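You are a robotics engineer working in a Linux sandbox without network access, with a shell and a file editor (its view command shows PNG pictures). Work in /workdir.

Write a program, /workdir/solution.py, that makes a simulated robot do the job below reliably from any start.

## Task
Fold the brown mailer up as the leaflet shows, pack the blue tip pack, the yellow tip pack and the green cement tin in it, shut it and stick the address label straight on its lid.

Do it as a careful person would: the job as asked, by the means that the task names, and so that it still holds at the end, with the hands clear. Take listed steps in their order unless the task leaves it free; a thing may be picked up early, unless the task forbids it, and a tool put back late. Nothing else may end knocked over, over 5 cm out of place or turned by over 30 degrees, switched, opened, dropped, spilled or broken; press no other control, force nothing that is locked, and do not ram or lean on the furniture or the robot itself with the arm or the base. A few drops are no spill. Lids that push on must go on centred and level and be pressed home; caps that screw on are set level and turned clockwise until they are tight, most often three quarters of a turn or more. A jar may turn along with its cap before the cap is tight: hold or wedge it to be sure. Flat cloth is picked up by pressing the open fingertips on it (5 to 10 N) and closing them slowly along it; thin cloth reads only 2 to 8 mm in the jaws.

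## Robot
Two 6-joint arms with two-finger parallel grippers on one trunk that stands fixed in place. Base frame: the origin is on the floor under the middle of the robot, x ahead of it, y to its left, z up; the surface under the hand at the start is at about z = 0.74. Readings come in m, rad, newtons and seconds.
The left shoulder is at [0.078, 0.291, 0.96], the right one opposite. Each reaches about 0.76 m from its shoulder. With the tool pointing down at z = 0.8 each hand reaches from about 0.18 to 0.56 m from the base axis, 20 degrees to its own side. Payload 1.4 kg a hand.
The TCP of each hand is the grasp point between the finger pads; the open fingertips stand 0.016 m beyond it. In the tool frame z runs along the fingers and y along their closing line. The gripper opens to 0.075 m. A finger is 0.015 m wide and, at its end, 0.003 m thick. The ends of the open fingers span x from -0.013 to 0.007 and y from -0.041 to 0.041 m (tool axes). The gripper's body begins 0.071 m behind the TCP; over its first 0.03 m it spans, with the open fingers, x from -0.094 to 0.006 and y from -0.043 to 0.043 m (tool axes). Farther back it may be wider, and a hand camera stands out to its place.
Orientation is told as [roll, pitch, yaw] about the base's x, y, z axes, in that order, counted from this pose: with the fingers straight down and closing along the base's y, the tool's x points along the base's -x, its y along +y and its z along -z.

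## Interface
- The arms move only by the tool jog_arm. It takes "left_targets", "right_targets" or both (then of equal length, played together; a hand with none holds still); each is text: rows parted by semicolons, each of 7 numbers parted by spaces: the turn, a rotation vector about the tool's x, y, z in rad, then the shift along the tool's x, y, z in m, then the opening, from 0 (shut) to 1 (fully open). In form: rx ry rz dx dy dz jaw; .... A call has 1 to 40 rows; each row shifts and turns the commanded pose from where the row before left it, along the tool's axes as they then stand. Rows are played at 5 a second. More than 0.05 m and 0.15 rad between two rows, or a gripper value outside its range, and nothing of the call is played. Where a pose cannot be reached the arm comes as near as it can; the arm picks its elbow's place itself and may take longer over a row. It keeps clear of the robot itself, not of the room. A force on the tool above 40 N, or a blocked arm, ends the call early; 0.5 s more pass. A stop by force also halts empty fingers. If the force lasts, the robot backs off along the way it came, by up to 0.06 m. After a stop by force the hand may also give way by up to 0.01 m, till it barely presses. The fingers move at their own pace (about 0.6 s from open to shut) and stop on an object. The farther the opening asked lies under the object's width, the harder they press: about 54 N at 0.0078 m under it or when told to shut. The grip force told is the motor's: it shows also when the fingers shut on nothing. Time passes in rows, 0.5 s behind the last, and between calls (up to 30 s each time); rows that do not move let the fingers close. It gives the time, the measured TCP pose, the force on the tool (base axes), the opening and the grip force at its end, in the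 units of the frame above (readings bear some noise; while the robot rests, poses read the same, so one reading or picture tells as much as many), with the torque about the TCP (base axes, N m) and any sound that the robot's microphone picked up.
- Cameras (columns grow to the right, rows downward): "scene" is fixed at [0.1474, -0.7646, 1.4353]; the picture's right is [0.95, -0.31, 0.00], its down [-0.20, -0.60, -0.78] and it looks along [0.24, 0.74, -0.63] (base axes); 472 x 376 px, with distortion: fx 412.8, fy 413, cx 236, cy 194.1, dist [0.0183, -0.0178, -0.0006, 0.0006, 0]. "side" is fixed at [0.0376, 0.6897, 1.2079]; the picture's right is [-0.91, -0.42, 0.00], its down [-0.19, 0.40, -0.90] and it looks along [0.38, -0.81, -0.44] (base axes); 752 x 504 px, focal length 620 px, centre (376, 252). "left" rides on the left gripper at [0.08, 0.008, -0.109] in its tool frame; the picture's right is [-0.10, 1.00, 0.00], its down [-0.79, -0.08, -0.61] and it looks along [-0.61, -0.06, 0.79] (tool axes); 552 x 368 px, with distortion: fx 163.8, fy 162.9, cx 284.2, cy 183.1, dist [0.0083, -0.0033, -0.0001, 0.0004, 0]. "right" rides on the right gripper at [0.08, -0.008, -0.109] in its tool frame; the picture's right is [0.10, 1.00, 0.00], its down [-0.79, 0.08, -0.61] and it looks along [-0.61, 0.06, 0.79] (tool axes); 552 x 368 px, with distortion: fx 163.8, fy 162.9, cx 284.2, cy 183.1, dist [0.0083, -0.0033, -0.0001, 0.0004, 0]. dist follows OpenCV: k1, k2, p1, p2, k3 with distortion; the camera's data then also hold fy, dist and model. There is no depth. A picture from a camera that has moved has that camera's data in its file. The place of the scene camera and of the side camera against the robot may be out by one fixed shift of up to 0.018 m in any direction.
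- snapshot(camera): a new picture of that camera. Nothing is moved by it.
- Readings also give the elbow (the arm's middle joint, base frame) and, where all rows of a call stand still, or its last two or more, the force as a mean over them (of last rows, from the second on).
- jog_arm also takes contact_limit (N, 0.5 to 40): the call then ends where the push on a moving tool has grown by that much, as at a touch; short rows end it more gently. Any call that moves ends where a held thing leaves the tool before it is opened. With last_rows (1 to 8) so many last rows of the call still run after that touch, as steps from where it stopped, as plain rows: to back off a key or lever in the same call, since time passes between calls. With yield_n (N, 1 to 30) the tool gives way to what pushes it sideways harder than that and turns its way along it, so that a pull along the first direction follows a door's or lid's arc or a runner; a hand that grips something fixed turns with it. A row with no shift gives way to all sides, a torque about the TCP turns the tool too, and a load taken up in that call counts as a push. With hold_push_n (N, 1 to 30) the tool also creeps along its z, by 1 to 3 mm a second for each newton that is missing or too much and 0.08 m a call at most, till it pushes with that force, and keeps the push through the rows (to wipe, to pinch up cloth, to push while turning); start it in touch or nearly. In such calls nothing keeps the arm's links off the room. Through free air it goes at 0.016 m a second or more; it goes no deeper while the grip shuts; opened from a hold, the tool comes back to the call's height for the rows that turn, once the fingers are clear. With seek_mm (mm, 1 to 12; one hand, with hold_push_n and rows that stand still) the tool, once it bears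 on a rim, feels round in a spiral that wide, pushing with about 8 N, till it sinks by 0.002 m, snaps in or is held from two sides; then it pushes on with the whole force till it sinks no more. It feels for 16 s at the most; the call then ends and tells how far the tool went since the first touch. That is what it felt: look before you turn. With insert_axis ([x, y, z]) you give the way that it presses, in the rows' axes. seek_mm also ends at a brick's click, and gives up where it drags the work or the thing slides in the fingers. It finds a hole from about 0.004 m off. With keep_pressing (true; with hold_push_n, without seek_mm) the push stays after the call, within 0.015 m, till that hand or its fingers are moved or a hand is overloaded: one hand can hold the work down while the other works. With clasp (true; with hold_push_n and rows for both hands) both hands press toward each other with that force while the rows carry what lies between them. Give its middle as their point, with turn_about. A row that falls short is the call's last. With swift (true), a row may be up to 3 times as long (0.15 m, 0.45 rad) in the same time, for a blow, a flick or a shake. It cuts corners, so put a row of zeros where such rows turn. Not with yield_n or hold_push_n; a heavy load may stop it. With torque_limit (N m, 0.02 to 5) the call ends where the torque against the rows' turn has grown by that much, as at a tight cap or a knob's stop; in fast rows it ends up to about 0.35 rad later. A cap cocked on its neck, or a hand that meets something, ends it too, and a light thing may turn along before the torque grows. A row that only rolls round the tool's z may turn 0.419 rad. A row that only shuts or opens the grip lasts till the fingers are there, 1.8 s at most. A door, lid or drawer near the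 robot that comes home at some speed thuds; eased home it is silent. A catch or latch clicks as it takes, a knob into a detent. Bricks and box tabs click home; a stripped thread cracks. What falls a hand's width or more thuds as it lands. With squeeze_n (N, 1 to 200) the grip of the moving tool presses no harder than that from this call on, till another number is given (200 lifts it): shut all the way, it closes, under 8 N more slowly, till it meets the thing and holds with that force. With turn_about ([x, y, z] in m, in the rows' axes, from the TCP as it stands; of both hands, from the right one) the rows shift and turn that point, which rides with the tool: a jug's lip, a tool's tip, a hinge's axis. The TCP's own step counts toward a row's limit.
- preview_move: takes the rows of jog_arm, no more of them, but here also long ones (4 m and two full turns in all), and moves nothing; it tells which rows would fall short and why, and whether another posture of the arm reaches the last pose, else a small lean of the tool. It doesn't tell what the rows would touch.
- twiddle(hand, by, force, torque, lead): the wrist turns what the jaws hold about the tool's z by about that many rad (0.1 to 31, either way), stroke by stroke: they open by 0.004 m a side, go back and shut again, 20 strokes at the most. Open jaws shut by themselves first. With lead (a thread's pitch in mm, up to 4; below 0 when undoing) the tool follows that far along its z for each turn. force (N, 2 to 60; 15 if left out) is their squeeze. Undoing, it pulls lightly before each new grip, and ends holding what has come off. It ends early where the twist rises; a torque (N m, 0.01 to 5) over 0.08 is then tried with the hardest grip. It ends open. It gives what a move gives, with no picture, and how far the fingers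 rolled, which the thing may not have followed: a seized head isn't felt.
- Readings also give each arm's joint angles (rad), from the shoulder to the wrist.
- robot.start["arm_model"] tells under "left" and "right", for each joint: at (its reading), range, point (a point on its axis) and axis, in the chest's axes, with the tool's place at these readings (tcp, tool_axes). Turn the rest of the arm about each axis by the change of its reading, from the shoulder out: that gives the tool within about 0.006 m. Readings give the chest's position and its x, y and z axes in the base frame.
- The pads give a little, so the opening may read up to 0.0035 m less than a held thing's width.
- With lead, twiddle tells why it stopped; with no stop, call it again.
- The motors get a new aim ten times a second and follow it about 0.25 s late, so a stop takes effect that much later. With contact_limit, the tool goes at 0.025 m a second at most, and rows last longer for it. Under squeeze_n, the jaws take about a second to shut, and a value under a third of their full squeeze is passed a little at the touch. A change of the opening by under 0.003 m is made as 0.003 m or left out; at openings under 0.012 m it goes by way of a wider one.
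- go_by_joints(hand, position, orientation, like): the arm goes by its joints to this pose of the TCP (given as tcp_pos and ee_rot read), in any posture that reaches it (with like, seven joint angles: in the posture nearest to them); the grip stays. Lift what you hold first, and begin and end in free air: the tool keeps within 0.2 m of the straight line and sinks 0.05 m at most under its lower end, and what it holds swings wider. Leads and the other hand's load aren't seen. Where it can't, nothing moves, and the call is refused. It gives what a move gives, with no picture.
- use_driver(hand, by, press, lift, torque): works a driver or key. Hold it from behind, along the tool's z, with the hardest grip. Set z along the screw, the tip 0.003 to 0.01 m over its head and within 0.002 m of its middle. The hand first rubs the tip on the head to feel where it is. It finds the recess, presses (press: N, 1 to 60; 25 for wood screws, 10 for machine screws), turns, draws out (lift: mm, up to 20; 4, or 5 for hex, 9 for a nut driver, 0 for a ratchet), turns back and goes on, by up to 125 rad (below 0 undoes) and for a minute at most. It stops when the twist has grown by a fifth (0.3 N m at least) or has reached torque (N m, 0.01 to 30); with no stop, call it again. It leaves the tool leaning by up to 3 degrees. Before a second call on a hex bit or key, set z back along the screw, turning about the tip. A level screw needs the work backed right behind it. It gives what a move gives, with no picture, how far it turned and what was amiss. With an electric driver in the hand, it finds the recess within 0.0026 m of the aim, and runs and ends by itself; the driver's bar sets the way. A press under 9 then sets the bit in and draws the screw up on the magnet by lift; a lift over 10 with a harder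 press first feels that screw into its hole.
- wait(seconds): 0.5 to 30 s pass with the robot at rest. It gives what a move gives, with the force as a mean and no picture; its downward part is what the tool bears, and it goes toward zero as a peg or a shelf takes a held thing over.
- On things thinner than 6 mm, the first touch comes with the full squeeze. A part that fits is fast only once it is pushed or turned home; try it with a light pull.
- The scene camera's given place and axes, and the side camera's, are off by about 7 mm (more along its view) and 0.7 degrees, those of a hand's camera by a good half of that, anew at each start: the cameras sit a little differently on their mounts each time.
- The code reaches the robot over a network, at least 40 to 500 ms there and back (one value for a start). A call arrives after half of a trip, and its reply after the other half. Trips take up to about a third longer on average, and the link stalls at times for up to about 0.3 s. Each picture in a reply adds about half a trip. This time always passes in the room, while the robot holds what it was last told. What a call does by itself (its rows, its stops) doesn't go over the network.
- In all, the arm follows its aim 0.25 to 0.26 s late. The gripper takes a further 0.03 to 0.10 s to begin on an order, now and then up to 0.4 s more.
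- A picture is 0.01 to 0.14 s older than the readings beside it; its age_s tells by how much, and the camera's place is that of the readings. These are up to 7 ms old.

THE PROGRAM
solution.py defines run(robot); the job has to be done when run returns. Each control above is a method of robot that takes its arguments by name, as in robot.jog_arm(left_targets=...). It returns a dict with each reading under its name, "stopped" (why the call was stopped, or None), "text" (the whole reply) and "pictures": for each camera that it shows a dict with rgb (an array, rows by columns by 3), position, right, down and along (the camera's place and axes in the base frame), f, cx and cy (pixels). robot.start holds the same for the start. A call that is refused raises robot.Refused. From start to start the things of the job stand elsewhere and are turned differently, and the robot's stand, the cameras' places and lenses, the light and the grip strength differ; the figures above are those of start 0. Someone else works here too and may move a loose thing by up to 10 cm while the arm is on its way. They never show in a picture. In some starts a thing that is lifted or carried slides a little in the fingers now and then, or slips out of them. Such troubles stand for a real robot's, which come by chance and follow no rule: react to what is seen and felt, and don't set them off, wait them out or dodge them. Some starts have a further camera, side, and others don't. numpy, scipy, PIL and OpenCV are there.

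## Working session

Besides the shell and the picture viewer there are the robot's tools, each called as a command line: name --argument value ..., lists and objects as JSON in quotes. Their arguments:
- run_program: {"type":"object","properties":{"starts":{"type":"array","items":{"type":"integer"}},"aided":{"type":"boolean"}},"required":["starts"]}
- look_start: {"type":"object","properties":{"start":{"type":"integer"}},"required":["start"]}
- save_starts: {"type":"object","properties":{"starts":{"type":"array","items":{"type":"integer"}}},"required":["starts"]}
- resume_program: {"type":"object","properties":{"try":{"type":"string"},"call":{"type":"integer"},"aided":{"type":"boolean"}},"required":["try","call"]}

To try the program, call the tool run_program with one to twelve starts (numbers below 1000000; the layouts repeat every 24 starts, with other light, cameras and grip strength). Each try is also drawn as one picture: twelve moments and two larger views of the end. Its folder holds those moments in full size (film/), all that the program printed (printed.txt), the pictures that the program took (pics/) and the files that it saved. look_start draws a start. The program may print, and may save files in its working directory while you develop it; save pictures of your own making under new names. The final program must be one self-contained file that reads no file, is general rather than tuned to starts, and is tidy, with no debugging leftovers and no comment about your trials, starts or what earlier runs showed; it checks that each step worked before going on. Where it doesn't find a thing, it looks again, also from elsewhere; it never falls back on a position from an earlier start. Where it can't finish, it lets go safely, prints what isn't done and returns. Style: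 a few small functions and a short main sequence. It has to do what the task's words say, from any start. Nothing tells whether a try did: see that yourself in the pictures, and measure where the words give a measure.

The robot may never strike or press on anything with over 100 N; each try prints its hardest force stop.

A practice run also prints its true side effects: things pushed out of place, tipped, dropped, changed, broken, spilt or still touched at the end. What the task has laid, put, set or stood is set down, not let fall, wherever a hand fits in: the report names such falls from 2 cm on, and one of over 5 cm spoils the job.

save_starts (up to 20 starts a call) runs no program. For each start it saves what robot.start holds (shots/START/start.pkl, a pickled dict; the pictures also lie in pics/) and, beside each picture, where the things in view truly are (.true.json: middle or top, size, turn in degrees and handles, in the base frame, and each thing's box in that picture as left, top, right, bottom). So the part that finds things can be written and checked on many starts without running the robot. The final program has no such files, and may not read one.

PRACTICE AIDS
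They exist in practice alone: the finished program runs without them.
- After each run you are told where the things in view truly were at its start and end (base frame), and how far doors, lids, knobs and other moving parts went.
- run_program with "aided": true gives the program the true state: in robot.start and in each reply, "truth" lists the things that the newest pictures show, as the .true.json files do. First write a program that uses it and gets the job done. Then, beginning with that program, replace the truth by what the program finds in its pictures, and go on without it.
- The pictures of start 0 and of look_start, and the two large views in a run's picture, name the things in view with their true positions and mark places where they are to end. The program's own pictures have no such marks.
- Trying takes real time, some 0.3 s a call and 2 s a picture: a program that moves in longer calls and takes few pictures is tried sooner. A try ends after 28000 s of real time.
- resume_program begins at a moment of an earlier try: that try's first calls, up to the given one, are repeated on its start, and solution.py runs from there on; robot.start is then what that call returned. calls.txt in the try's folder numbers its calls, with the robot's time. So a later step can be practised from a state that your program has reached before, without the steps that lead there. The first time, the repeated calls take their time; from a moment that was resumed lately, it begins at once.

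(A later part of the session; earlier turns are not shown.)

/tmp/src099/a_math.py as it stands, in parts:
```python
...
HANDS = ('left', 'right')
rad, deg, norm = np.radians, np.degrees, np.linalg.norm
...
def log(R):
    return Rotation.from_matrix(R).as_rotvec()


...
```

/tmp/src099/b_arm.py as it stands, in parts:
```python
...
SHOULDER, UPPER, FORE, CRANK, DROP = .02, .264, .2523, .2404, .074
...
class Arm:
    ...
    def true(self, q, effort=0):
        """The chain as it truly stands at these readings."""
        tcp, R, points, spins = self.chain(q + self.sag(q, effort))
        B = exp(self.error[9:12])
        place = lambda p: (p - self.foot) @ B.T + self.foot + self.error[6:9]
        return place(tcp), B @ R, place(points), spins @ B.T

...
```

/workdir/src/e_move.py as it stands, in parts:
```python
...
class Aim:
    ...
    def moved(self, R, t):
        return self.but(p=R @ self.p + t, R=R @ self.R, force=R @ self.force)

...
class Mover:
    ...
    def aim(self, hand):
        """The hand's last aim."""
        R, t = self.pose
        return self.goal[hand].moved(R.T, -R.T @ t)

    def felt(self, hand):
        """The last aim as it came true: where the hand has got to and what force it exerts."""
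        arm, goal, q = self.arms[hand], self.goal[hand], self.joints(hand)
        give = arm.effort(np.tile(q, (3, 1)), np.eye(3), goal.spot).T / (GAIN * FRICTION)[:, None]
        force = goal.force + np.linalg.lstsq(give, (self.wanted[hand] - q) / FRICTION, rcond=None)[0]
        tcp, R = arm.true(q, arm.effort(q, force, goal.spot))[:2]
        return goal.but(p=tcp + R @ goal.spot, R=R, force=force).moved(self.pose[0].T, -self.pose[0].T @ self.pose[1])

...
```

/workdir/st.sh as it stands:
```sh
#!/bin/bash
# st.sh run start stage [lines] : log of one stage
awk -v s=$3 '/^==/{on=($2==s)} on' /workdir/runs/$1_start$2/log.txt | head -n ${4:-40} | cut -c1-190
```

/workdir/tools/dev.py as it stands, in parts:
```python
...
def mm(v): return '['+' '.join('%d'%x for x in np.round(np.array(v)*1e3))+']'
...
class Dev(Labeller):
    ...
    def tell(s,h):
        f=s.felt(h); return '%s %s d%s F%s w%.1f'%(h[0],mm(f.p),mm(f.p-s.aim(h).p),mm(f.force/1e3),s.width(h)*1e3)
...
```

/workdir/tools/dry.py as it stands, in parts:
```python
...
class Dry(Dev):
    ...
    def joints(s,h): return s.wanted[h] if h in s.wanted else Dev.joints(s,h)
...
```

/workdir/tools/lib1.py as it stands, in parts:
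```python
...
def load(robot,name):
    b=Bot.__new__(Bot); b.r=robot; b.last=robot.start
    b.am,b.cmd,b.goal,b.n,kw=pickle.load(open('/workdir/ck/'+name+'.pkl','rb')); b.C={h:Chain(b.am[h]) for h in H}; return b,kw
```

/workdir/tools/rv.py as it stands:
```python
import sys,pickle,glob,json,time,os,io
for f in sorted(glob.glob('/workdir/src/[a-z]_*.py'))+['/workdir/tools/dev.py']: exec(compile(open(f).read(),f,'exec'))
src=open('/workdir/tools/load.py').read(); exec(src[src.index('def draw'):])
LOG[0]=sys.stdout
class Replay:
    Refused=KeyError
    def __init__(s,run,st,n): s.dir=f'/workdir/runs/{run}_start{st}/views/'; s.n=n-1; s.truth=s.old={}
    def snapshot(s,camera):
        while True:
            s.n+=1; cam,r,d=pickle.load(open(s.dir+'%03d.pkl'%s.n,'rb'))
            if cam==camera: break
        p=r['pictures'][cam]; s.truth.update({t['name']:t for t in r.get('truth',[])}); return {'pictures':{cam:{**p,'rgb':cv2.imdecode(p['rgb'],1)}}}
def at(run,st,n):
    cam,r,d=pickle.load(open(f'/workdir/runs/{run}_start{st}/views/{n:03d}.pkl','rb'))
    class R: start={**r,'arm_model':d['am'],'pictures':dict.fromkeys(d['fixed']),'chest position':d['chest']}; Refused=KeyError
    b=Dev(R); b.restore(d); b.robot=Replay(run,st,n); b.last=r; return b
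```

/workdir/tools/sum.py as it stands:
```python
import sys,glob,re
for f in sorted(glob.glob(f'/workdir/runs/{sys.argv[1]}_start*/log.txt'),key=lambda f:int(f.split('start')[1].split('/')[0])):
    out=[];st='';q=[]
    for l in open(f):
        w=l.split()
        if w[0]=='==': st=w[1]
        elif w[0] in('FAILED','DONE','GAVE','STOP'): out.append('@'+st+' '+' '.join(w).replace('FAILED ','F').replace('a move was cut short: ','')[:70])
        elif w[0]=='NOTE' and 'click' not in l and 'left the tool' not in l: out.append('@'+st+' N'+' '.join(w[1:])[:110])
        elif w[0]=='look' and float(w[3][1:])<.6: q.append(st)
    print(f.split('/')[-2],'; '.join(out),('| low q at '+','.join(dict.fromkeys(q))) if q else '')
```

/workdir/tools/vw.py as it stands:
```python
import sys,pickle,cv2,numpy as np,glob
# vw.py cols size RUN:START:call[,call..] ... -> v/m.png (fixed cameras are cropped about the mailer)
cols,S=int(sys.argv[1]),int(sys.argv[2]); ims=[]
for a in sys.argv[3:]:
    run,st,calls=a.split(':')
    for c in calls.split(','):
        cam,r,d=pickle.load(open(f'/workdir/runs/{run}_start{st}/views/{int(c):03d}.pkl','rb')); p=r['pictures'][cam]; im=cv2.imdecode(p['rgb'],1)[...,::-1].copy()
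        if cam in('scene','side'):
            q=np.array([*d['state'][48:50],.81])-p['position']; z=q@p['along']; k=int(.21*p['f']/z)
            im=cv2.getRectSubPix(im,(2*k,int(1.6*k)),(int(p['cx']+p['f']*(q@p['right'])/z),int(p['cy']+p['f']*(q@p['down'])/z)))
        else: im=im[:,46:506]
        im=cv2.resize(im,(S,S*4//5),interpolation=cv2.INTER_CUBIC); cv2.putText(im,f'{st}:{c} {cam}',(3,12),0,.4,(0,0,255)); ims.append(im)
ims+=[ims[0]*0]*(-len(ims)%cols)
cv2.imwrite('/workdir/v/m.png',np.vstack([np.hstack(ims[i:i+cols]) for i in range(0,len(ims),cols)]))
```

```bash
cd /workdir; python3 tools/sum.py 101; ls runs/101_start33; ./st.sh 101 33 3; ./st.sh 101 33 4 60; sed -n 112,116p runs/101_start33/calls.txt | cut -c1-400
```

```text
101_start24 @12 F396 the left hand missed its grip; @12 F422 the left hand missed its grip; @12 GAVE UP 
101_start25 @12 F342 the left hand missed its grip; @15 F488 there is no room to grip the yellow tip pack; @20 N681 stopped in row 5 (right hand): the force on the tool passed its limit at 44 N (the readings are from after; @20 F681 stopped in row 5 (right hand): the force on the tool passed its l; @20 F709 the mailer has moved; @20 GAVE UP 
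101_start26 @8 N227 stopped in row 2 (left hand): the arm was blocked (hand on something outside); the commanded pose is now t; @8 F227 stopped in row 2 (left hand): the arm was blocked (hand on someth; @12 F352 the left hand missed its grip; @12 F375 the left hand missed its grip; @12 GAVE UP 
101_start27 @12 F302 the left hand missed its grip; @12 F325 the left hand missed its grip; @12 GAVE UP 
101_start31 @12 F320 the mailer is not to be made out; @12 F357 the left hand missed its grip; @12 GAVE UP | low q at 12
101_start33 @4 N113 stopped in row 8 (left hand): the force on the tool passed its limit at 40 N (the readings are from after ; @4 F113 stopped in row 8 (left hand): the force on the tool passed its li; @4 N114 stopped in row 5 (left hand): the force on the tool passed its limit at 40 N (the readings are from after ; @6 N166 stopped in row 9 (left hand): the force on the tool passed its limit at 40 N (the readings are from after ; @6 F166 stopped in row 9 (left hand): the force on the tool passed its li; @6 N167 stopped in row 5 (left hand): the force on the tool passed its limit at 40 N (the readings are from after ; @6 F193 the left hand missed its grip; @6 GAVE UP 
101_start36 @12 F295 the left hand missed its grip; @12 F318 the left hand missed its grip; @12 GAVE UP 
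101_start40 @9 N251 stopped in row 7 (right hand): the force on the tool passed its limit at 40 N (the readings are from after; @9 F251 stopped in row 7 (right hand): the force on the tool passed its l; @9 N278 stopped in row 7 (right hand): the force on the tool passed its limit at 40 N (the readings are from after; @9 F278 stopped in row 7 (right hand): the force on the tool passed its l; @9 GAVE UP 
calls.txt
ck1.pkl
ck2.pkl
ck3.pkl
ck4.pkl
ck5.pkl
film
film.png
log.txt
pics
printed.txt
solution.py
views
== 3 lay_out call 51 t 60.6
  plan 0.442,-0.159,-86 0.445,-0.120,-90
  pair 2 1 0.49 [29 170 1000 85] 0.62 [23 231 1000 80] [62]
  look 53 l q0.96 n164 [440 -140] -82.8 err[0 -1] -0.1 
  look 56 r q0.98 n186 [439 -138] -82.5 err[0 0] 0.2 
  look 64 lrs q0.98 n520 [443 -153] -85.4 err[1 0] -0.7 
  plan 0.445,-0.120,-90
  pair 65 1 0.82 [28 116 1000 48] 0.60 [23 222 1000 84] [96]
  look 66 l q0.98 n132 [442 -155] -85.5 err[0 -1] -0.8 
  look 69 r q0.99 n165 [442 -154] -85.3 err[0 0] -0.6 
  look 77 lrs q0.98 n518 [445 -126] -88.9 err[2 1] -0.2 
  plan 0.445,-0.120,-90
== 4 stand_front call 77 t 109.4
  pair 0 148 0.86 [26 90 57 106] 0.81 [19 211 115 57] [43]
  look 80 l q0.99 n138 [444 -128] -88.9 err[1 -1] -0.2 
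  look 83 r q0.98 n136 [445 -126] -88.8 err[1 2] -0.1 
  floor 84 r [154 -84 0] d[1 -1 0] F[0 0 -3] w45.1 
  seated 85 r [147 -84 0] d[-1 -1 0] F[-6 0 -10] w45.5 
  pried 86 r [134 -84 36] d[-1 -1 0] F[-6 0 -3] w45.5 
  look 90 lrs q0.99 n387 [445 -128] -89.0 err[1 0] -0.3 rfe17(16)
  pair 7 54 0.31 [20 42 41 185] 0.23 [20 211 14 35] [62]
  look 96 lsS q0.87 n547 [446 -129] -88.8 err[3 -2] -0.1 
  look 99 r q0.97 n143 [446 -127] -88.8 err[1 0] -0.1 
  floor 100 r [126 -132 2] d[0 -1 2] F[1 4 -10] w29.9 
  wedged 101 r [113 -122 3] d[8 1 0] F[-5 2 3] w30.4 
  follow 85 r [112 -66 66] d[8 -3 -1] F[-1 3 1] w30.4 
  pinch 108 r [114 -63 65] d[-1 -2 6] F[1 4 -5] w2.2 
  look 112 lrs q0.94 n415 [451 -125] -85.4 err[2 -2] -0.7 FR40(41) rfe-0(-2)
  pair 29 96 0.39 [53 100 30 125] 0.42 [19 269 4 32] [26]
  NOTE 113 stopped in row 8 (left hand): the force on the tool passed its limit at 40 N (the readings are from after the stop); the commanded pose is now the measured one
  FAILED 113 a move was cut short: stopped in row 8 (left hand): the force on the tool passed its limit at 40 N (the readings are from after the stop); the commanded pose is now the measured
  NOTE 114 stopped in row 5 (left hand): the force on the tool passed its limit at 40 N (the readings are from after the stop); the commanded pose is now the measured one
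  look 121 lrsS q0.92 n1055 [451 -125] -85.3 err[0 -1] 0.4 
  look 125 lrsS q0.93 n1045 [452 -125] -85.4 err[2 0] 0.3 
  found btp 0.30 [384 172] 69 err [2 1] 0.4
  found ytp 0.45 [663 168] 12 err [1 0] 1.2
  found gct 0.35 [534 125] 0 err [-1 -1] 37.7
  pair 29 96 0.38 [53 101 30 125] 0.41 [19 270 4 31] [27]
  look 136 l q0.93 n117 [452 -125] -85.3 err[1 0] 0.4 
  look 139 r q1.00 n93 [452 -123] -85.3 err[1 1] 0.4 
  follow 148 r [32 -13 41] d[2 -7 6] F[-2 3 -6] w30.4 
  over 148 r [32 -13 41] d[2 -7 6] F[-2 3 -6] w30.4 
  look 153 lrs q0.96 n329 [452 -124] -85.4 err[1 0] 0.3 FR72(73) rfe-1(-7)
112 168.1 s snapshot
113 172.2 s jog_arm
114 174.5 s jog_arm
115 176.3 s jog_arm
116 179.6 s jog_arm
```

```bash
cd /workdir; cat > /tmp/a.py <<'E'
exec(open('/workdir/tools/rv.py').read())
import glob
for st,calls in (('33',(109,118,161,171)),('40',(245,248,255,275))):
  fs=sorted(glob.glob(f'/workdir/runs/101_start{st}/views/*.pkl'))
  for c in calls:
    f=min(fs,key=lambda f:abs(int(f[-7:-4])-c)); n=int(f[-7:-4]); b=at('101',st,n)
    print(st,n,*[(h[0],b.joints(h).round(2),round(b.joints(h)[2]-CRANK,2),mm(b.felt(h).p),np.round(b.last[h+'_wrist_force'])) for h in HANDS])
E
python3 /tmp/a.py; ./st.sh 101 33 6 30; ./st.sh 101 40 9 40; grep -i "hardest\|side effect" -r runs/101_start33/printed.txt
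```

```text
33 110 ('l', array([ 0.63,  1.36,  0.56,  1.29,  0.85, -1.76]), np.float64(0.32), '[-64 -18 3]', array([-1.,  1., 18.])) ('r', array([ 0.31,  0.33,  1.97,  0.72,  1.6 , -1.15]), np.float64(1.73), '[114 -64 93]', array([-1., -0., -1.]))
33 118 ('l', array([ 0.03, -0.28,  2.  ,  1.03,  1.59,  0.02]), np.float64(1.76), '[-432 -116 238]', array([ 3., -1.,  4.])) ('r', array([ 0.  , -0.22,  1.99,  1.06,  1.57, -0.04]), np.float64(1.75), '[163 -164 231]', array([1., 1., 1.]))
33 159 ('l', array([0.55, 1.41, 0.46, 1.32, 1.43, 0.93]), np.float64(0.22), '[-131 1 2]', array([ 1., -2., 22.])) ('r', array([-0.02,  0.2 ,  2.17,  0.52,  1.54,  1.26]), np.float64(1.93), '[128 -77 96]', array([-4., -1., -1.]))
33 171 ('l', array([-0.01, -0.3 ,  2.04,  1.  ,  1.56,  0.01]), np.float64(1.8), '[-435 -115 236]', array([ 4., -1.,  3.])) ('r', array([ 0.01, -0.23,  2.  ,  1.05,  1.58, -0.02]), np.float64(1.75), '[162 -165 230]', array([1., 1., 1.]))
40 246 ('l', array([ 0.48,  0.64,  1.93,  0.33,  1.15, -1.02]), np.float64(1.69), '[2 -4 3]', array([ 0.,  1., 24.])) ('r', array([0.59, 0.43, 1.93, 0.57, 1.97, 0.55]), np.float64(1.69), '[249 -27 79]', array([ 1.,  2., -0.]))
40 248 ('l', array([ 0.48,  0.64,  1.93,  0.33,  1.15, -1.02]), np.float64(1.69), '[2 -4 3]', array([ 0.,  1., 24.])) ('r', array([0.59, 0.43, 1.93, 0.57, 1.97, 0.55]), np.float64(1.69), '[249 -27 79]', array([ 1.,  2., -0.]))
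40 256 ('l', array([ 0.04, -0.25,  2.  ,  1.08,  1.63,  0.07]), np.float64(1.76), '[-210 -99 233]', array([-3., -2., -3.])) ('r', array([ 0.01, -0.18,  1.97,  1.1 ,  1.59,  0.07]), np.float64(1.73), '[388 -103 229]', array([-0., -1., -1.]))
40 274 ('l', array([ 0.48,  0.53,  1.9 ,  0.48,  1.17, -1.02]), np.float64(1.66), '[-9 -5 42]', array([-4.,  2.,  1.])) ('r', array([ 0.01, -0.18,  1.97,  1.1 ,  1.59,  0.07]), np.float64(1.73), '[387 -99 230]', array([-1., -0., -1.]))
== 6 turn_front_ear left call 165 t 246.2
  pair 32 79 0.26 [83 103 39 118] 0.60 [20 238 21 28] [39]
  NOTE 166 stopped in row 9 (left hand): the force on the tool passed its limit at 40 N (the readings are from after the stop); the commanded pose is now the measured one
  FAILED 166 a move was cut short: stopped in row 9 (left hand): the force on the tool passed its limit at 40 N (the readings are from after the stop); the commanded pose is now the measured
  NOTE 167 stopped in row 5 (left hand): the force on the tool passed its limit at 40 N (the readings are from after the stop); the commanded pose is now the measured one
  look 174 lrsS q0.71 n1019 [453 -125] -85.6 err[1 -1] 0.1 
  look 178 lrsS q0.95 n1044 [453 -125] -85.6 err[2 -1] 0.1 
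  found btp 0.25 [384 172] 68 err [2 1] -0.1
  found ytp 0.45 [663 168] 12 err [1 0] 0.3
  found gct 0.39 [534 125] 0 err [0 0] 37.7
  pair 32 79 0.27 [83 105 39 117] 0.60 [20 238 21 28] [39]
  look 189 r q0.96 n114 [453 -125] -85.6 err[1 -2] 0.1 
  look 192 l q1.00 n160 [453 -126] -85.5 err[1 -2] 0.2 
  pinch 193 l [-119 -42 73] d[3 8 14] F[1 0 -4] w0.0 
  FAILED 193 the left hand missed its grip
GAVE UP
== 9 start_side right call 234 t 381.3
  pair 18 171 0.85 [27 58 48 19] 1.03 [26 178 20 110] [70]
  look 238 l q0.99 n102 [397 88] -89.3 err[-1 -2] -0.1 
  look 241 r q0.98 n119 [400 89] -89.7 err[2 0] -0.5 
  floor 242 r [258 -32 0] d[3 -7 0] F[0 1 -5] w44.9 
  seated 243 r [251 -30 0] d[1 -5 0] F[-7 1 -13] w45.6 
  pried 244 r [218 -31 64] d[1 -6 -1] F[-5 1 -5] w45.6 
  look 248 lrs q0.97 n312 [399 89] -89.4 err[0 -1] -0.3 ri17(18)
  pair 6 380 0.60 [30 68 36 -2] 1.04 [26 176 18 112] [32]
  look 250 r q0.93 n123 [399 91] -89.3 err[1 1] -0.2 
  NOTE 251 stopped in row 7 (right hand): the force on the tool passed its limit at 40 N (the readings are from after the stop); the commanded pose is now the measured one
  FAILED 251 a move was cut short: stopped in row 7 (right hand): the force on the tool passed its limit at 40 N (the readings are from after the stop); the commanded pose is now the measure
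  look 259 lrsS q0.95 n873 [397 90] -89.5 err[-1 0] 0.7 
  look 263 lrsS q0.95 n876 [397 90] -89.5 err[-1 0] 0.7 
  found btp 0.45 [483 391] 176 err [-2 2] 0.9
  found ytp 0.41 [545 294] 47 err [-1 -1] 0.3
  found gct 0.38 [641 289] 0 err [-1 1] 45.2
  pair 6 171 0.60 [29 66 35 -2] 1.03 [26 176 21 110] [33]
  look 274 l q0.93 n88 [397 88] -89.6 err[-1 -2] 0.5 
  look 277 r q0.90 n126 [398 91] -89.6 err[0 2] 0.6 
  NOTE 278 stopped in row 7 (right hand): the force on the tool passed its limit at 40 N (the readings are from after the stop); the commanded pose is now the measured one
  FAILED 278 a move was cut short: stopped in row 7 (right hand): the force on the tool passed its limit at 40 N (the readings are from after the stop); the commanded pose is now the measure
GAVE UP
```

```bash
cd /workdir; ./st.sh 101 26 8 22; ./st.sh 101 25 15 30; ./st.sh 101 25 19 30;  ./st.sh 101 25 20 40; cat tools/dry.py | head -70
```

```text
== 8 stand_back_ear right call 206 t 389.4
  pair 0 13 0.20 [26 210 54 64] 0.40 [25 195 14 42] [38]
  look 209 l q0.97 n134 [396 -27] -88.7 err[1 0] -0.0 
  look 212 r q0.99 n107 [395 -25] -88.6 err[-1 1] 0.1 
  floor 213 r [153 86 -1] d[0 -1 -1] F[0 0 -2] w45.0 
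  seated 214 r [148 85 0] d[0 -2 1] F[-7 0 -10] w45.5 
  pried 215 r [104 87 35] d[-26 0 -5] F[-2 0 -3] w45.1 
  look 219 lrs q0.95 n404 [396 -27] -88.6 err[0 -1] 0.0 FR74(74) rbe41(42)
  pair 4 407 1.13 [32 167 22 83] 0.30 [18 361 25 15] [36]
  look 222 l q0.97 n140 [396 -27] -88.9 err[0 0] -0.2 
  look 225 r q0.90 n131 [397 -26] -88.7 err[1 0] -0.1 
  NOTE 227 stopped in row 2 (left hand): the arm was blocked (hand on something outside); the commanded pose is now the measured one
  follow 176 r [117 86 48] d[0 0 0] F[0 0 0] w30.0 
  FAILED 227 a move was cut short: stopped in row 2 (left hand): the arm was blocked (hand on something outside); the commanded pose is now the measured one
  look 235 lrsS q0.94 n983 [396 -25] -88.9 err[-1 0] 0.7 
  look 239 lrsS q0.94 n986 [396 -25] -89.0 err[-1 0] 0.7 
  found btp 0.25 [286 256] 2 err [1 1] 0.5
  found ytp 0.25 [488 204] 79 err [1 0] 2.0
  found gct 0.26 [669 122] 0 err [1 -3] 63.7
  pair 0 96 0.22 [33 208 46 62] 0.94 [22 119 8 97] [40]
  look 250 l q0.92 n184 [394 -25] -89.1 err[-2 0] 0.5 
  look 253 r q0.93 n110 [398 -26] -88.8 err[-1 1] 0.9 rbe38(42)
== 15 pack yellow tip pack call 477 t 768.0
  found ytp 0.44 [238 204] 125 err [2 1] 0.1
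  pair 6 6 0.50 [45 13 46 51] 0.50 [45 13 46 51] [99]
  found ytp 0.48 [239 204] 125 err [3 0] 0.5
  found ytp 0.40 [237 204] 125 err [1 1] 0.3
  FAILED 488 there is no room to grip the yellow tip pack
  look 494 lrsS q0.97 n765 [399 -14] -88.4 err[1 0] -0.4 
  look 498 lrsS q0.97 n765 [399 -14] -88.4 err[1 0] -0.4 
  pair 53 0 0.69 [112 73 15 187] 0.51 [235 123 171 193] [113]
  inside yellow tip pack 52 [np.int64(0), np.int64(52), np.int64(228)]
  found ytp 0.46 [241 199] 125 err [5 -4] 0.3
  pair 6 6 0.52 [45 13 46 51] 0.52 [45 13 46 51] [99]
  found ytp 0.48 [238 202] 125 err [2 -1] 0.1
  found ytp 0.46 [362 198] 147 err [2 0] -0.1
  found ytp 0.46 [362 197] 147 err [2 -1] -0.2
  pinch 515 l [-230 -44 10] d[-15 -9 3] F[5 7 -16] w49.6 
  look 518 l q1.00 n215 [399 -15] -88.5 err[1 -1] -0.4 
  pinch 518 l [-211 -40 104] d[-10 -8 -1] F[2 3 -5] w49.6 
  look 520 l q0.94 n158 [401 -13] -88.6 err[2 1] -0.5 
  down 521 l [-47 -9 12] d[-13 -7 2] F[2 2 -5] w49.6 
  pair 53 0 0.69 [112 74 15 212] 0.51 [235 123 173 193] [114]
  inside yellow tip pack 1260 [np.int64(0), np.int64(1260), np.int64(248)]
== 19 present_lid call 612 t 1006.8
  found al 0.86 [352 -485] -68 err [-2 -1] 0.3
  pair 18 18 0.90 [78 50 257 22] 0.90 [78 50 257 22] [99]
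  lift -1 55
  pair 63 44 0.86 [97 148 9 201] 0.71 [102 153 6 156] [31]
  look 618 l q0.96 n135 [387 -6] -89.0  
  look 621 r q0.94 n96 [387 -4] -88.1  
  look 629 lrs q0.95 n474 [423 -14] -69.0  
  pair 85 55 0.90 [101 160 5 175] 0.38 [101 230 2 86] [36]
  look 632 l q0.88 n118 [423 -14] -68.8  
  look 635 r q0.84 n79 [421 -13] -67.8  
  look 643 lrs q0.94 n408 [451 -12] -50.2  
  pair 52 53 1.15 [101 127 7 213] 0.22 [101 260 9 79] [33]
  look 645 l q0.94 n83 [451 -12] -50.0  
  look 648 r q0.78 n102 [450 -10] -50.2  
  look 656 lrs q0.82 n343 [456 -13] -42.4  
  pair 53 51 1.13 [101 91 3 222] 0.26 [100 262 7 69] [24]
  look 658 l q0.98 n97 [455 -14] -42.2  
  look 664 rsS q0.90 n418 [453 -14] -42.2  
  look 672 lrs q0.92 n392 [419 -26] -51.1  
== 20 stick_label call 672 t 1096.8
  found al 0.84 [352 -486] -68 err [-2 -3] 0.6
  pair 6 6 0.90 [78 50 225 21] 0.90 [78 50 225 21] [99]
  lift -1 55
  found al 0.39 [351 -490] -68 err [-3 -6] -0.4
  NOTE 681 stopped in row 5 (right hand): the force on the tool passed its limit at 44 N (the readings are from after the stop); the commanded pose is now the measured one
  FAILED 681 a move was cut short: stopped in row 5 (right hand): the force on the tool passed its limit at 44 N (the readings are from after the stop); the commanded pose is now the measure
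  look 687 lrsS q0.89 n557 [420 -25] -51.2  
  look 691 lrsS q0.88 n550 [420 -25] -51.1  
  found al 0.86 [353 -485] -68 err [-1 -1] 0.1
  pair 6 6 0.91 [78 51 224 22] 0.91 [78 51 224 22] [99]
  lift -1 55
  found al 0.72 [353 -485] -67 err [-1 -1] 1.0
  look 704 lsS q0.93 n365 [419 -26] -51.1  
  pair 2 14 0.19 [83 34 28 179] 0.79 [94 162 8 131] [36]
  look 709 rsS q0.83 n363 [400 4] -46.2  
  FAILED 709 the mailer has moved
GAVE UP
import sys,pickle,glob,json,time,os,io
for f in sorted(glob.glob('/workdir/src/[a-z]_*.py'))+['/workdir/tools/dev.py']: exec(compile(open(f).read(),f,'exec'))
def things(s): return {t['name']:t for f in glob.glob(f'/workdir/shots/{s}/pics/*.true.json') for t in json.load(open(f))['things']}
class Fake:
    Refused=KeyError
    def __init__(s,start): s.start=pickle.load(open(f'/workdir/shots/{start}/start.pkl','rb')); s.start.update(text='',stopped=None)
    def __getattr__(s,n): return lambda **k:s.start
class Dry(Dev):
    dry=True; roomy=False
    def joints(s,h): return s.wanted[h] if h in s.wanted else Dev.joints(s,h)
    def look(s,*a,**k): s.angles.update(s.locked); return 0
    def view(s,*a): pass
    def grasped(s,*a,**k): pass
    def inside(s,n): s.watch('left', np.array([0, -.005, .02]), Z); return True
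    def sight(s,*a): pass
    def label_slip(s): s.watch('left',hanging(s.aim('right'),[0,0,0,14]).mean(0),unit(V*.64+Z*.77)); return NONE
    def carries(s,h): return h in s.loads
    def shove(s,*a): s.clicks+=1
    def locate(s,n):
        t=s.T[n]; s.things.setdefault(n,Block(np.array(t['centre']),t['yaw'],SIZES[n]))
    def shift(s,n,goal,square=False):
        say('  shift',short(n),mm(s.things[n].centre[:2]),mm(goal[:2])); Dev.shift(s,n,goal,square)
        if square: s.things[n]=s.things[n]._replace(yaw=0)
    def calibrate(s):
        m=s.T['brown mailer']; s.state[POSE]=*m['centre'][:2],m['yaw']
        for h in HANDS:
            s.park(OTHER[h])
            for p in SURVEY: s.hover(h,*p)
        s.park('right')
    def back_off(s): raise Done
def dry(start,stop=0,setup=None):
    LOG[0]=io.StringIO(); Dry.stop=stop; b=Dry(Fake(start)); b.T=things(start)
    if setup: setup(b)
    try: fold_up(b); b.pack_all(); shut(b); label(b); say('DONE')
    except Done: pass
    except Failed as e: say('FAILED',e)
    return LOG[0].getvalue()
def brief(start):
    import contextlib,traceback
    t=time.time()
    with contextlib.redirect_stdout(io.StringIO()):
        try: L=dry(start,int(sys.argv[2])).split('\n')
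        except Exception: return traceback.format_exc()[-250:]
    out=[]; st=0; last={}
    for l in L:
        if l.startswith('=='): st=l.split()[1]
        if l.startswith('  pair'):
            v=[float(x) for x in re.findall(r'-?[\d.]+',l)][2:]
            if min(v[0],v[5])<.06 or min(v[1],v[6])<5 or min(v[2],v[7])<3 or min(v[3],v[8])<-13 or min(v[4],v[9])<3 or v[10]<15: out.append('@'+st+' '+' '.join('%s%g'%(k,x) for k,x,lim in zip('qtscoQTSCOg',v,(.06,5,3,-13,3)*2+(15,)) if x<lim))
        elif l.startswith('  plan'): last[st]=l.split()[1:]
        elif l.startswith(('  travel','  FAIL','FAIL','DONE','  shift')): out.append('@'+st+l)
    return '%d (%.0fs) '%(start,time.time()-t)+' '.join(v[-1].replace('0.','.') for v in last.values())+' '+re.sub(' +',' ',' '.join(out))
if __name__=='__main__':
    from multiprocessing import Pool
    with Pool(2) as p:
        for l in p.imap(brief,eval(sys.argv[1])): print(l,flush=True)
```

```bash
cd /workdir; grep -n "NOTE" runs/101_start25/log.txt | cut -c1-200; ./st.sh 101 25 13 30; ./st.sh 101 25 14 30; ./st.sh 101 25 16 30; ./st.sh 101 25 17 30;  ./st.sh 101 25 18 30
```

```text
170:  NOTE 429 heard: click, click
176:  NOTE 451 stopped in row 2 (left hand): the held thing left the tool; the commanded pose is now the measured one
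180:  NOTE 457 heard: click, click
283:  NOTE 681 stopped in row 5 (right hand): the force on the tool passed its limit at 44 N (the readings are from after the stop); the commanded pose is now the measured one
== 13 close_left call 431 t 685.1
  look 436 lsS q0.92 n465 [403 -13] -87.0 err[1 2] 0.1 LI-4
  pair 5 0 0.48 [41 50 3 88] 0.85 [38 74 -11 240] [49]
  look 438 l q0.97 n147 [405 -14] -87.0 err[3 2] 0.0 lo30
  steady 439 r [95 -47 70] d[0 -1 -7] F[1 -2 -10] w9.0 
  NOTE 451 stopped in row 2 (left hand): the held thing left the tool; the commanded pose is now the measured one
  follow 250 l [-82 -11 29] d[-8 -4 -4] F[-3 0 -2] w26.6 
  pinch 454 l [-95 -12 30] d[-8 -5 -3] F[1 1 -1] w8.3 
  press 456 l [-96 -45 68] d[-1 -11 -9] F[-2 1 -32] w9.0 
  NOTE 457 heard: click, click
== 14 pack green cement tin call 460 t 730.6
  found gct 0.37 [608 188] 0 err [1 0] -30.9
  found gct 0.34 [605 188] 0 err [-2 -1] -30.9
  pinch 468 l [-205 204 4] d[-14 -6 -3] F[2 0 0] w52.8 
  look 471 l q0.99 n195 [399 -15] -88.6 err[1 -1] -0.5 LI-1(0)
  pinch 471 l [-210 -38 103] d[-11 -7 -2] F[2 3 -4] w52.8 
  look 473 l q0.95 n156 [399 -13] -88.2 err[1 1] -0.2 
  down 474 l [19 -10 7] d[-15 -8 -3] F[2 1 -3] w52.8 
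  pair 53 0 0.69 [112 72 15 187] 0.51 [235 123 172 193] [114]
  inside green cement tin 222 [np.int64(0), np.int64(38), np.int64(222)]
== 16 pack blue tip pack call 524 t 842.3
  found btp 0.53 [507 195] 170 err [2 0] -3.8
  pair 6 6 0.68 [45 101 17 552] 0.68 [45 101 17 552] [99]
  found btp 0.41 [507 194] 174 err [2 -1] -0.0
  found btp 0.48 [385 210] 0 err [2 -1] -1.7
  travel l 0.1 q [-7 52] [-7 39] [30 39]
  found btp 0.48 [384 211] 2 err [1 0] -0.4
  pinch 539 l [-239 -26 10] d[-14 -10 3] F[2 5 -9] w52.2 
  look 542 l q1.00 n212 [398 -10] -90.9 err[1 -1] 0.2 
  pinch 542 l [-205 -49 103] d[-10 -11 -2] F[2 3 -5] w52.2 
  look 544 l q0.95 n190 [405 -7] -93.1 err[2 2] -0.0 
  down 545 l [-14 -14 29] d[-14 -12 1] F[2 3 -6] w51.8 
  pair 26 0 0.56 [126 102 14 239] 0.51 [235 123 179 193] [114]
  inside blue tip pack 744 [np.int64(744), np.int64(500), np.int64(2)]
== 17 bend_right_wing call 548 t 884.6
  look 550 ls q0.95 n196 [407 -7] -93.6 err[0 1] 0.4 
  pair 3 0 0.26 [205 256 21 109] 0.51 [235 123 180 193] [296]
  look 552 l q0.90 n119 [405 -9] -94.1 err[-2 0] -0.0 
  pinch 553 l [-64 59 210] d[-7 0 -7] F[2 1 2] w1.9 
  pair 3 0 0.33 [92 79 18 117] 0.27 [205 258 -4 109] [73]
  look 556 r q0.92 n128 [407 -9] -93.2 err[1 -1] -0.2 
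  follow 165 r [40 44 137] d[0 -1 -2] F[0 1 2] w29.4 
  over 565 r [40 44 137] d[0 -1 -2] F[0 1 2] w29.4 
  look 569 lrs q0.93 n364 [407 -7] -93.6 err[1 2] -0.5 rw86(86)
== 18 shut_lid call 570 t 922.6
  pair 1 0 0.05 [91 98 6 135] 0.22 [227 262 21 105] [152]
  look 573 r q0.88 n112 [405 -7] -92.8 err[0 1] 0.3 
  pinch 574 r [59 61 209] d[2 0 -8] F[-2 2 1] w2.2 
  pair 11 0 0.43 [92 98 18 196] 0.14 [167 239 -4 133] [68]
  look 577 l q0.94 n105 [404 -8] -93.6 err[0 1] -0.5 
  follow 165 l [-42 60 163] d[-3 15 24] F[5 9 -4] w29.8 
  over 586 l [-42 60 163] d[-3 15 24] F[5 9 -4] w29.8 
  look 590 lrs q0.92 n415 [405 -10] -93.8 err[1 0] 0.3 lw88(90)
  turned 591 r [57 43 183] d[0 -6 -3] F[-2 4 -5] w2.2 
  look 594 lrs q0.87 n274 [401 -12] -91.0 err[1 0] 0.0 LI3(3) TU75(76)
  pair 8 0 0.55 [79 23 8 225] 0.10 [93 98 -6 31] [72]
  look 596 l q0.87 n131 [400 -11] -91.2 err[0 0] -0.1 
  landed 597 l [-61 16 195] d[-6 -3 2] F[1 1 -4] w40.0 
  follow 120 l [-63 12 160] d[-8 -8 -6] F[3 2 -4] w42.9 
  sandwich 603 l [-61 1 141] d[-6 -3 -2] F[1 1 -6] w25.6 
  swung 604 l [-68 -36 73] d[-7 -6 -8] F[1 3 -1] w25.9 
  upright 605 l [-68 -26 97] d[-13 -7 -11] F[2 0 -1] w36.5 
  opened 606 l [-67 -28 96] d[-12 -10 -12] F[2 0 -2] w70.1 
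  closed 608 l [-68 -31 73] d[-13 -6 -4] F[1 0 -14] w70.4 
  look 612 lsS q0.97 n413 [387 -6] -88.5 err[1 0] -0.5 LI92(91) TU89(88)
```

```bash
cd /workdir
cat > solution.py <<'E'
import numpy as np
from scipy.spatial.transform import Rotation
def run(robot):
    P=lambda r:np.r_[np.array(r['left_tcp_pos'])*1e3,np.degrees(r['left_ee_rot'])].round(1)
    def centre():
        out=[]
        for s in (1,-1):
            a=f'{s*.06} {s*.05} {s*.07} {s*.02} {s*.02} {s*.02} 1'
            R=Rotation.from_rotvec(s*np.array([.06,.05,.07])).as_matrix(); b=-R.T@(s*np.ones(3)*.02)
            out.append(P(robot.jog_arm(left_targets=a+f';{-s*.06} {-s*.05} {-s*.07} {b[0]} {b[1]} {b[2]} 1;0 0 0 0 0 0 1')))
        return out, np.mean(out,0).round(1)
    print('start',P(robot.start),centre())
    r=robot.preview_move(left_targets='0 0 0 0 0 0 1'); print(r.keys(),r['text'])
    r=robot.preview_move(left_targets='0 0 0 -.8 0 0 1'); print(r['text'])
    r=robot.go_by_joints(hand='left',position=[.3,.25,.95],orientation=[0,0,0]); print(P(r),r['t'],[l for l in r['text'].split('\n') if not l.startswith(('left_','right_'))]); print(centre())
    r=robot.go_by_joints(hand='left',position=[.305,.25,.95],orientation=[0,0,0]); print(P(r),r['t']); print(centre())
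    r=robot.go_by_joints(hand='left',position=[.305,.25,.95],orientation=[0,0,0]); print(P(r),r['t']); print(centre())
    r=robot.jog_arm(left_targets='0 0 0 .04 0 0 1;0 0 0 .04 0 0 1',contact_limit=.5); print(P(r),r['t'],r['stopped']); print(P(robot.wait(seconds=.5))); print(centre())
    r=robot.jog_arm(left_targets='0 0 .4 0 0 0 1;0 0 .4 0 0 0 1',torque_limit=.02); print(P(r),r['t'],r['stopped']); print(P(robot.wait(seconds=.5))); print(centre())
E
```

```text
(no output)
```

run_program --starts '[0]' --aided true

```text
start 0: the program ran to its end; ended at 25 s after 21 calls; force stops 0; side effects: none; picture: runs/102_start0/film.png
truly, at the start (base frame, m): brown mailer middle [0.39, -0.083, 0.741], turned -34.0 degrees; blue tip pack middle [0.248, 0.186, 0.749], turned -69.0 degrees; brown mailer inside top [0.392, -0.08, 0.743], turned -34.0 degrees; yellow tip pack middle [0.379, 0.224, 0.749], turned 100.0 degrees; green cement tin middle [0.645, 0.208, 0.748], turned 44.0 degrees; address label middle [0.302, -0.386, 0.815], turned -101.0 degrees; brown mailer front wall middle [0.338, -0.16, 0.741], turned to 0.0 degrees (shut 90.0, open 0.0); brown mailer left front ear middle [0.239, -0.092, 0.741], turned to -0.0 degrees (shut 90.0, open 0.0); brown mailer left outer wall middle [0.278, -0.008, 0.741], turned to -0.0 degrees (shut 90.0, open 0.0); brown mailer left wall top middle [0.245, 0.014, 0.741], turned to 0.0 degrees (shut 90.0, open 0.0); brown mailer right front ear middle [0.439, -0.227, 0.741], turned to -0.0 degrees (shut 90.0, open 0.0); brown mailer back wall middle [0.442, -0.006, 0.741], turned to -0.0 degrees (shut 90.0, open 0.0); brown mailer left back ear middle [0.342, 0.06, 0.741], turned to 0.0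 degrees (shut 90.0, open 0.0); brown mailer left lid wing middle [0.398, 0.133, 0.741], turned to 0.0 degrees (shut 90.0, open 0.0); brown mailer left inner wall middle [0.213, 0.036, 0.741], turned to 0.0 degrees (shut 90.0, open 0.0); brown mailer right outer wall middle [0.502, -0.159, 0.741], turned to -0.0 degrees (shut 90.0, open 0.0)
truly, at the end (base frame, m): brown mailer middle [0.39, -0.083, 0.741], turned -34.0 degrees; blue tip pack middle [0.248, 0.186, 0.749], turned -69.0 degrees; brown mailer inside top [0.392, -0.08, 0.743], turned -34.0 degrees; yellow tip pack middle [0.379, 0.224, 0.749], turned 100.0 degrees; green cement tin middle [0.645, 0.208, 0.748], turned 44.0 degrees; address label middle [0.302, -0.386, 0.815], turned -101.0 degrees; brown mailer front wall middle [0.338, -0.16, 0.741], turned to 0.0 degrees (shut 90.0, open 0.0); brown mailer left lid wing middle [0.398, 0.133, 0.741], turned to 0.0 degrees (shut 90.0, open 0.0); brown mailer left front ear middle [0.239, -0.092, 0.741], turned to -0.0 degrees (shut 90.0, open 0.0); brown mailer left outer wall middle [0.278, -0.008, 0.741], turned to -0.0 degrees (shut 90.0, open 0.0); brown mailer left back ear middle [0.342, 0.06, 0.741], turned to 0.0 degrees (shut 90.0, open 0.0); brown mailer left wall top middle [0.245, 0.014, 0.741], turned to 0.0 degrees (shut 90.0, open 0.0); brown mailer right front ear middle [0.439, -0.227, 0.741], turned to -0.0 degrees (shut 90.0, open 0.0); brown mailer back wall middle [0.442, -0.006, 0.741], turned to -0.0 degrees (shut 90.0, open 0.0); brown mailer left inner wall middle [0.213, 0.036, 0.741], turned to 0.0 degrees (shut 90.0, open 0.0); brown mailer right outer wall middle [0.502, -0.159, 0.741], turned to -0.0 degrees (shut 90.0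, open 0.0)
truly, parts that move: brown mailer front wall turns from 90 (shut) to 0 (open) degrees: 0 at the start, 0 to 0 on the way, 0 at the end; brown mailer left front ear turns from 90 (shut) to 0 (open) degrees: -0 at the start, -0 to -0 on the way, -0 at the end; brown mailer left outer wall turns from 90 (shut) to 0 (open) degrees: -0 at the start, -0 to -0 on the way, -0 at the end; brown mailer left wall top turns from 90 (shut) to 0 (open) degrees: 0 at the start, 0 to 0 on the way, 0 at the end; brown mailer right front ear turns from 90 (shut) to 0 (open) degrees: -0 at the start, -0 to -0 on the way, -0 at the end; brown mailer back wall turns from 90 (shut) to 0 (open) degrees: -0 at the start, -0 to -0 on the way, -0 at the end; brown mailer left back ear turns from 90 (shut) to 0 (open) degrees: 0 at the start, 0 to 0 on the way, 0 at the end; brown mailer left lid wing turns from 90 (shut) to 0 (open) degrees: 0 at the start, 0 to 0 on the way, 0 at the end
 2.9860e+02,  1.5450e+02,  1.0277e+03,  9.0000e-01, -6.0000e-01,
        1.2000e+00])], array([2.9480e+02, 1.5810e+02, 1.0255e+03, 5.0000e-01, 2.0000e-01,
       5.0000e-01]))
dict_keys(['stopped', 'text', 'every row is in reach', 'truth', 'pictures']) every row is in reach
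left hand would fall short: row 1 (row 1: joint 4 at its end (1 is at the shoulder); short by 0.78 m and 0.0 rad; no clear posture reaches the last pose from here)
[ 3.019e+02  2.505e+02  9.509e+02  1.000e-01 -3.000e-01  3.000e-01] 4.1 ['t: 4.1', 'chest position: [-0.0001, -0.0001, 0.9601]', 'chest axes: [[1.0, 0.0, 0.0], [0.0, 1.0, 0.0], [0.0, 0.0, 1.0]]']
([array([ 2.985e+02,  2.505e+02,  9.503e+02, -2.000e-01, -1.000e-01,
       -1.000e-01]), array([ 3.007e+02,  2.495e+02,  9.510e+02,  1.000e-01,  1.000e-01,
       -1.000e-01])], array([ 2.996e+02,  2.500e+02,  9.506e+02, -0.000e+00,  0.000e+00,
       -1.000e-01]))
[3.030e+02 2.496e+02 9.498e+02 2.000e-01 3.000e-01 0.000e+00] 7.8
([array([ 3.041e+02,  2.488e+02,  9.504e+02, -4.000e-01, -3.000e-01,
        0.000e+00]), array([3.047e+02, 2.485e+02, 9.488e+02, 3.000e-01, 1.000e-01, 2.000e-01])], array([ 3.044e+02,  2.486e+02,  9.496e+02, -1.000e-01, -1.000e-01,
        1.000e-01]))
[3.052e+02 2.492e+02 9.488e+02 3.000e-01 1.000e-01 3.000e-01] 11.6
([array([ 3.056e+02,  2.511e+02,  9.494e+02, -2.000e-01, -2.000e-01,
       -3.000e-01]), array([3.066e+02, 2.488e+02, 9.477e+02, 2.000e-01, 0.000e+00, 0.000e+00])], array([ 3.061e+02,  2.500e+02,  9.486e+02,  0.000e+00, -1.000e-01,
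       -2.000e-01]))
[3.055e+02 2.492e+02 9.478e+02 1.000e-01 1.000e-01 0.000e+00] 15.5 stopped in row 1 (left hand): the force on the tool changed by as much as was asked; the commanded pose now lies on the row's line, as far along as the tool got
[3.056e+02 2.492e+02 9.478e+02 1.000e-01 1.000e-01 0.000e+00]
([array([ 3.059e+02,  2.513e+02,  9.491e+02, -1.000e-01, -5.000e-01,
        1.000e-01]), array([3.066e+02, 2.506e+02, 9.496e+02, 3.000e-01, 4.000e-01, 2.000e-01])], array([ 3.062e+02,  2.510e+02,  9.494e+02,  1.000e-01, -0.000e+00,
        2.000e-01]))
[ 3.068e+02  2.506e+02  9.496e+02  0.000e+00  1.000e-01 -4.540e+01] 21.1 None
[ 3.067e+02  2.506e+02  9.495e+02  0.000e+00  1.000e-01 -4.530e+01]
([array([ 3.055e+02,  2.523e+02,  9.482e+02, -5.000e-01,  3.000e-01,
       -4.610e+01]), array([ 3.059e+02,  2.511e+02,  9.510e+02,  3.000e-01, -2.000e-01,
       -4.560e+01])], array([ 3.057e+02,  2.517e+02,  9.496e+02, -1.000e-01,  0.000e+00,
       -4.580e+01]))
```

```bash
cd /workdir; grep -n "NOTE" runs/099_start31/log.txt | cut -c1-160; ls runs/101_start25/views | awk '$0>"672"' | tr '\n' ' '; python3 tools/vw.py 3 460 101:25:679,680,699 101:25:700,705,707
```

```text
112:  NOTE 291 stopped in row 3 (left hand): the force on the tool passed its limit at 40 N (the readings are from after the stop); the commanded pose is now th
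135:  NOTE 344 stopped in row 2 (left hand): the force on the tool passed its limit at 40 N (the readings are from after the stop); the commanded pose is now th
672.pkl 675.pkl 676.pkl 677.pkl 679.pkl 680.pkl 684.pkl 685.pkl 686.pkl 687.pkl 688.pkl 689.pkl 690.pkl 691.pkl 692.pkl 693.pkl 694.pkl 696.pkl 697.pkl 702.pkl 703.pkl 704.pkl 706.pkl 707.pkl 708.pkl 709.pkl Traceback (most recent call last):
  File "/workdir/tools/vw.py", line 7, in <module>
    cam,r,d=pickle.load(open(f'/workdir/runs/{run}_start{st}/views/{int(c):03d}.pkl','rb')); p=r['pictures'][cam]; im=cv2.imdecode(p['rgb'],1)[...,::-1].copy()
                        ~~~~^^^^^^^^^^^^^^^^^^^^^^^^^^^^^^^^^^^^^^^^^^^^^^^^^^^^^^^^^^^^^^
FileNotFoundError: [Errno 2] No such file or directory: '/workdir/runs/101_start25/views/699.pkl'
```

```bash
cd /workdir; python3 tools/vw.py 3 460 101:25:679,680,696 101:25:704,707,709
```

```text
(no output)
```

View /workdir/v/m.png

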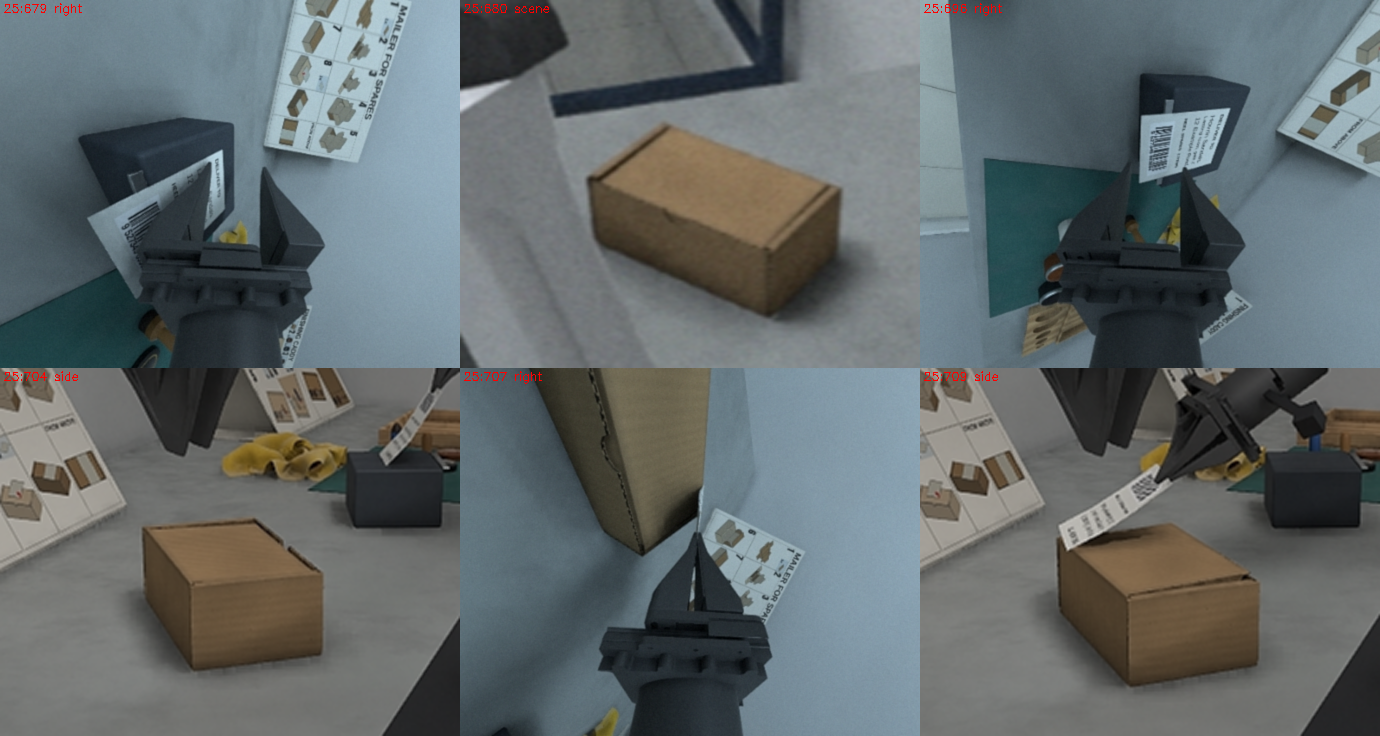

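```bash
cd /workdir; cat > /tmp/a.py <<'E'
exec(open('/workdir/tools/rv.py').read())
for n in (672,675,679,684,692,696,702,707):
    b=at('101','25',n); print(n,*[(b.tell(h),deg(log(b.felt(h).R@b.aim(h).R.T)).round(),b.joints(h).round(2)) for h in ['right']],mm(b.felt('right').moved(*b.pose).p))
print(b.arms['right'].low,b.arms['right'].high)
E
python3 /tmp/a.py; python3 - <<'E'
import json,glob
for s in range(24):
    T={t['name']:t for f in glob.glob(f'/workdir/shots/{s}/pics/*.true.json') for t in json.load(open(f))['things']}
    t=T['address label']; print(s,[round(x,2) for x in t['centre'][:2]],round(t['yaw']),end=' | ')
E
```

```text
672 ('r [74 -23 106] d[23 50 -19] F[-3 -15 13] w30.1', array([12., -6.,  0.]), array([ 0.39,  0.61,  1.5 ,  0.81,  1.05, -1.7 ])) [480 -87 846]
675 ('r [148 -226 168] d[9 39 -62] F[-17 -42 62] w30.1', array([12., -3.,  1.]), array([-0.  , -0.32,  2.34,  0.57,  1.46,  0.02])) [336 -283 908]
679 ('r [304 -306 89] d[9 108 -20] F[-29 -61 0] w46.1', array([29., -2.,  3.]), array([-0.94,  0.52,  2.16,  0.16,  0.5 ,  0.38])) [372 -455 829]
684 ('r [145 -256 207] d[7 10 -23] F[-5 -1 16] w56.6', array([-4., -1., -2.]), array([ 0.05, -0.17,  2.03,  0.98,  1.61,  0.05])) [312 -300 947]
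692 ('r [146 -256 207] d[7 10 -23] F[-5 -1 16] w56.6', array([-4., -1., -2.]), array([ 0.05, -0.17,  2.03,  0.98,  1.61,  0.05])) [312 -300 947]
696 ('r [295 -419 100] d[2 -7 -9] F[-2 0 10] w46.7', array([-5., -1., -1.]), array([-1.04,  0.3 ,  2.07,  0.57,  1.02,  0.18])) [279 -519 840]
702 ('r [312 -366 168] d[3 0 -15] F[-4 -5 14] w0.3', array([-5., -1., -1.]), array([-0.93,  0.22,  1.92,  0.74,  1.03,  0.29])) [331 -497 908]
707 ('r [34 -21 126] d[14 8 -43] F[3 -26 13] w0.3', array([-4., -1., -2.]), array([ 0.4 ,  0.2 ,  2.55, -0.63,  1.35,  1.41])) [424 -66 866]
[-2.58 -1.54  0.03 -1.54  0.03 -2.06] [3.02 2.06 3.05 1.54 3.11 2.06]
0 [0.3, -0.39] -101 | 1 [0.36, -0.48] -68 | 2 [0.51, -0.36] -84 | 3 [0.45, -0.47] -85 | 4 [0.34, -0.37] -90 | 5 [0.27, -0.39] -78 | 6 [0.55, -0.33] -113 | 7 [0.62, -0.38] -65 | 8 [0.48, -0.37] -121 | 9 [0.58, -0.43] -115 | 10 [0.55, -0.28] -105 | 11 [0.54, -0.37] -99 | 12 [0.57, -0.38] -115 | 13 [0.55, -0.37] -109 | 14 [0.6, -0.2] -81 | 15 [0.28, -0.3] -68 | 16 [0.39, -0.27] -78 | 17 [0.54, -0.33] -97 | 18 [0.47, -0.32] -78 | 19 [0.52, -0.43] -83 | 20 [0.54, -0.31] -99 | 21 [0.27, -0.39] -87 | 22 [0.49, -0.34] -86 | 23 [0.57, -0.35] -58 | 
```

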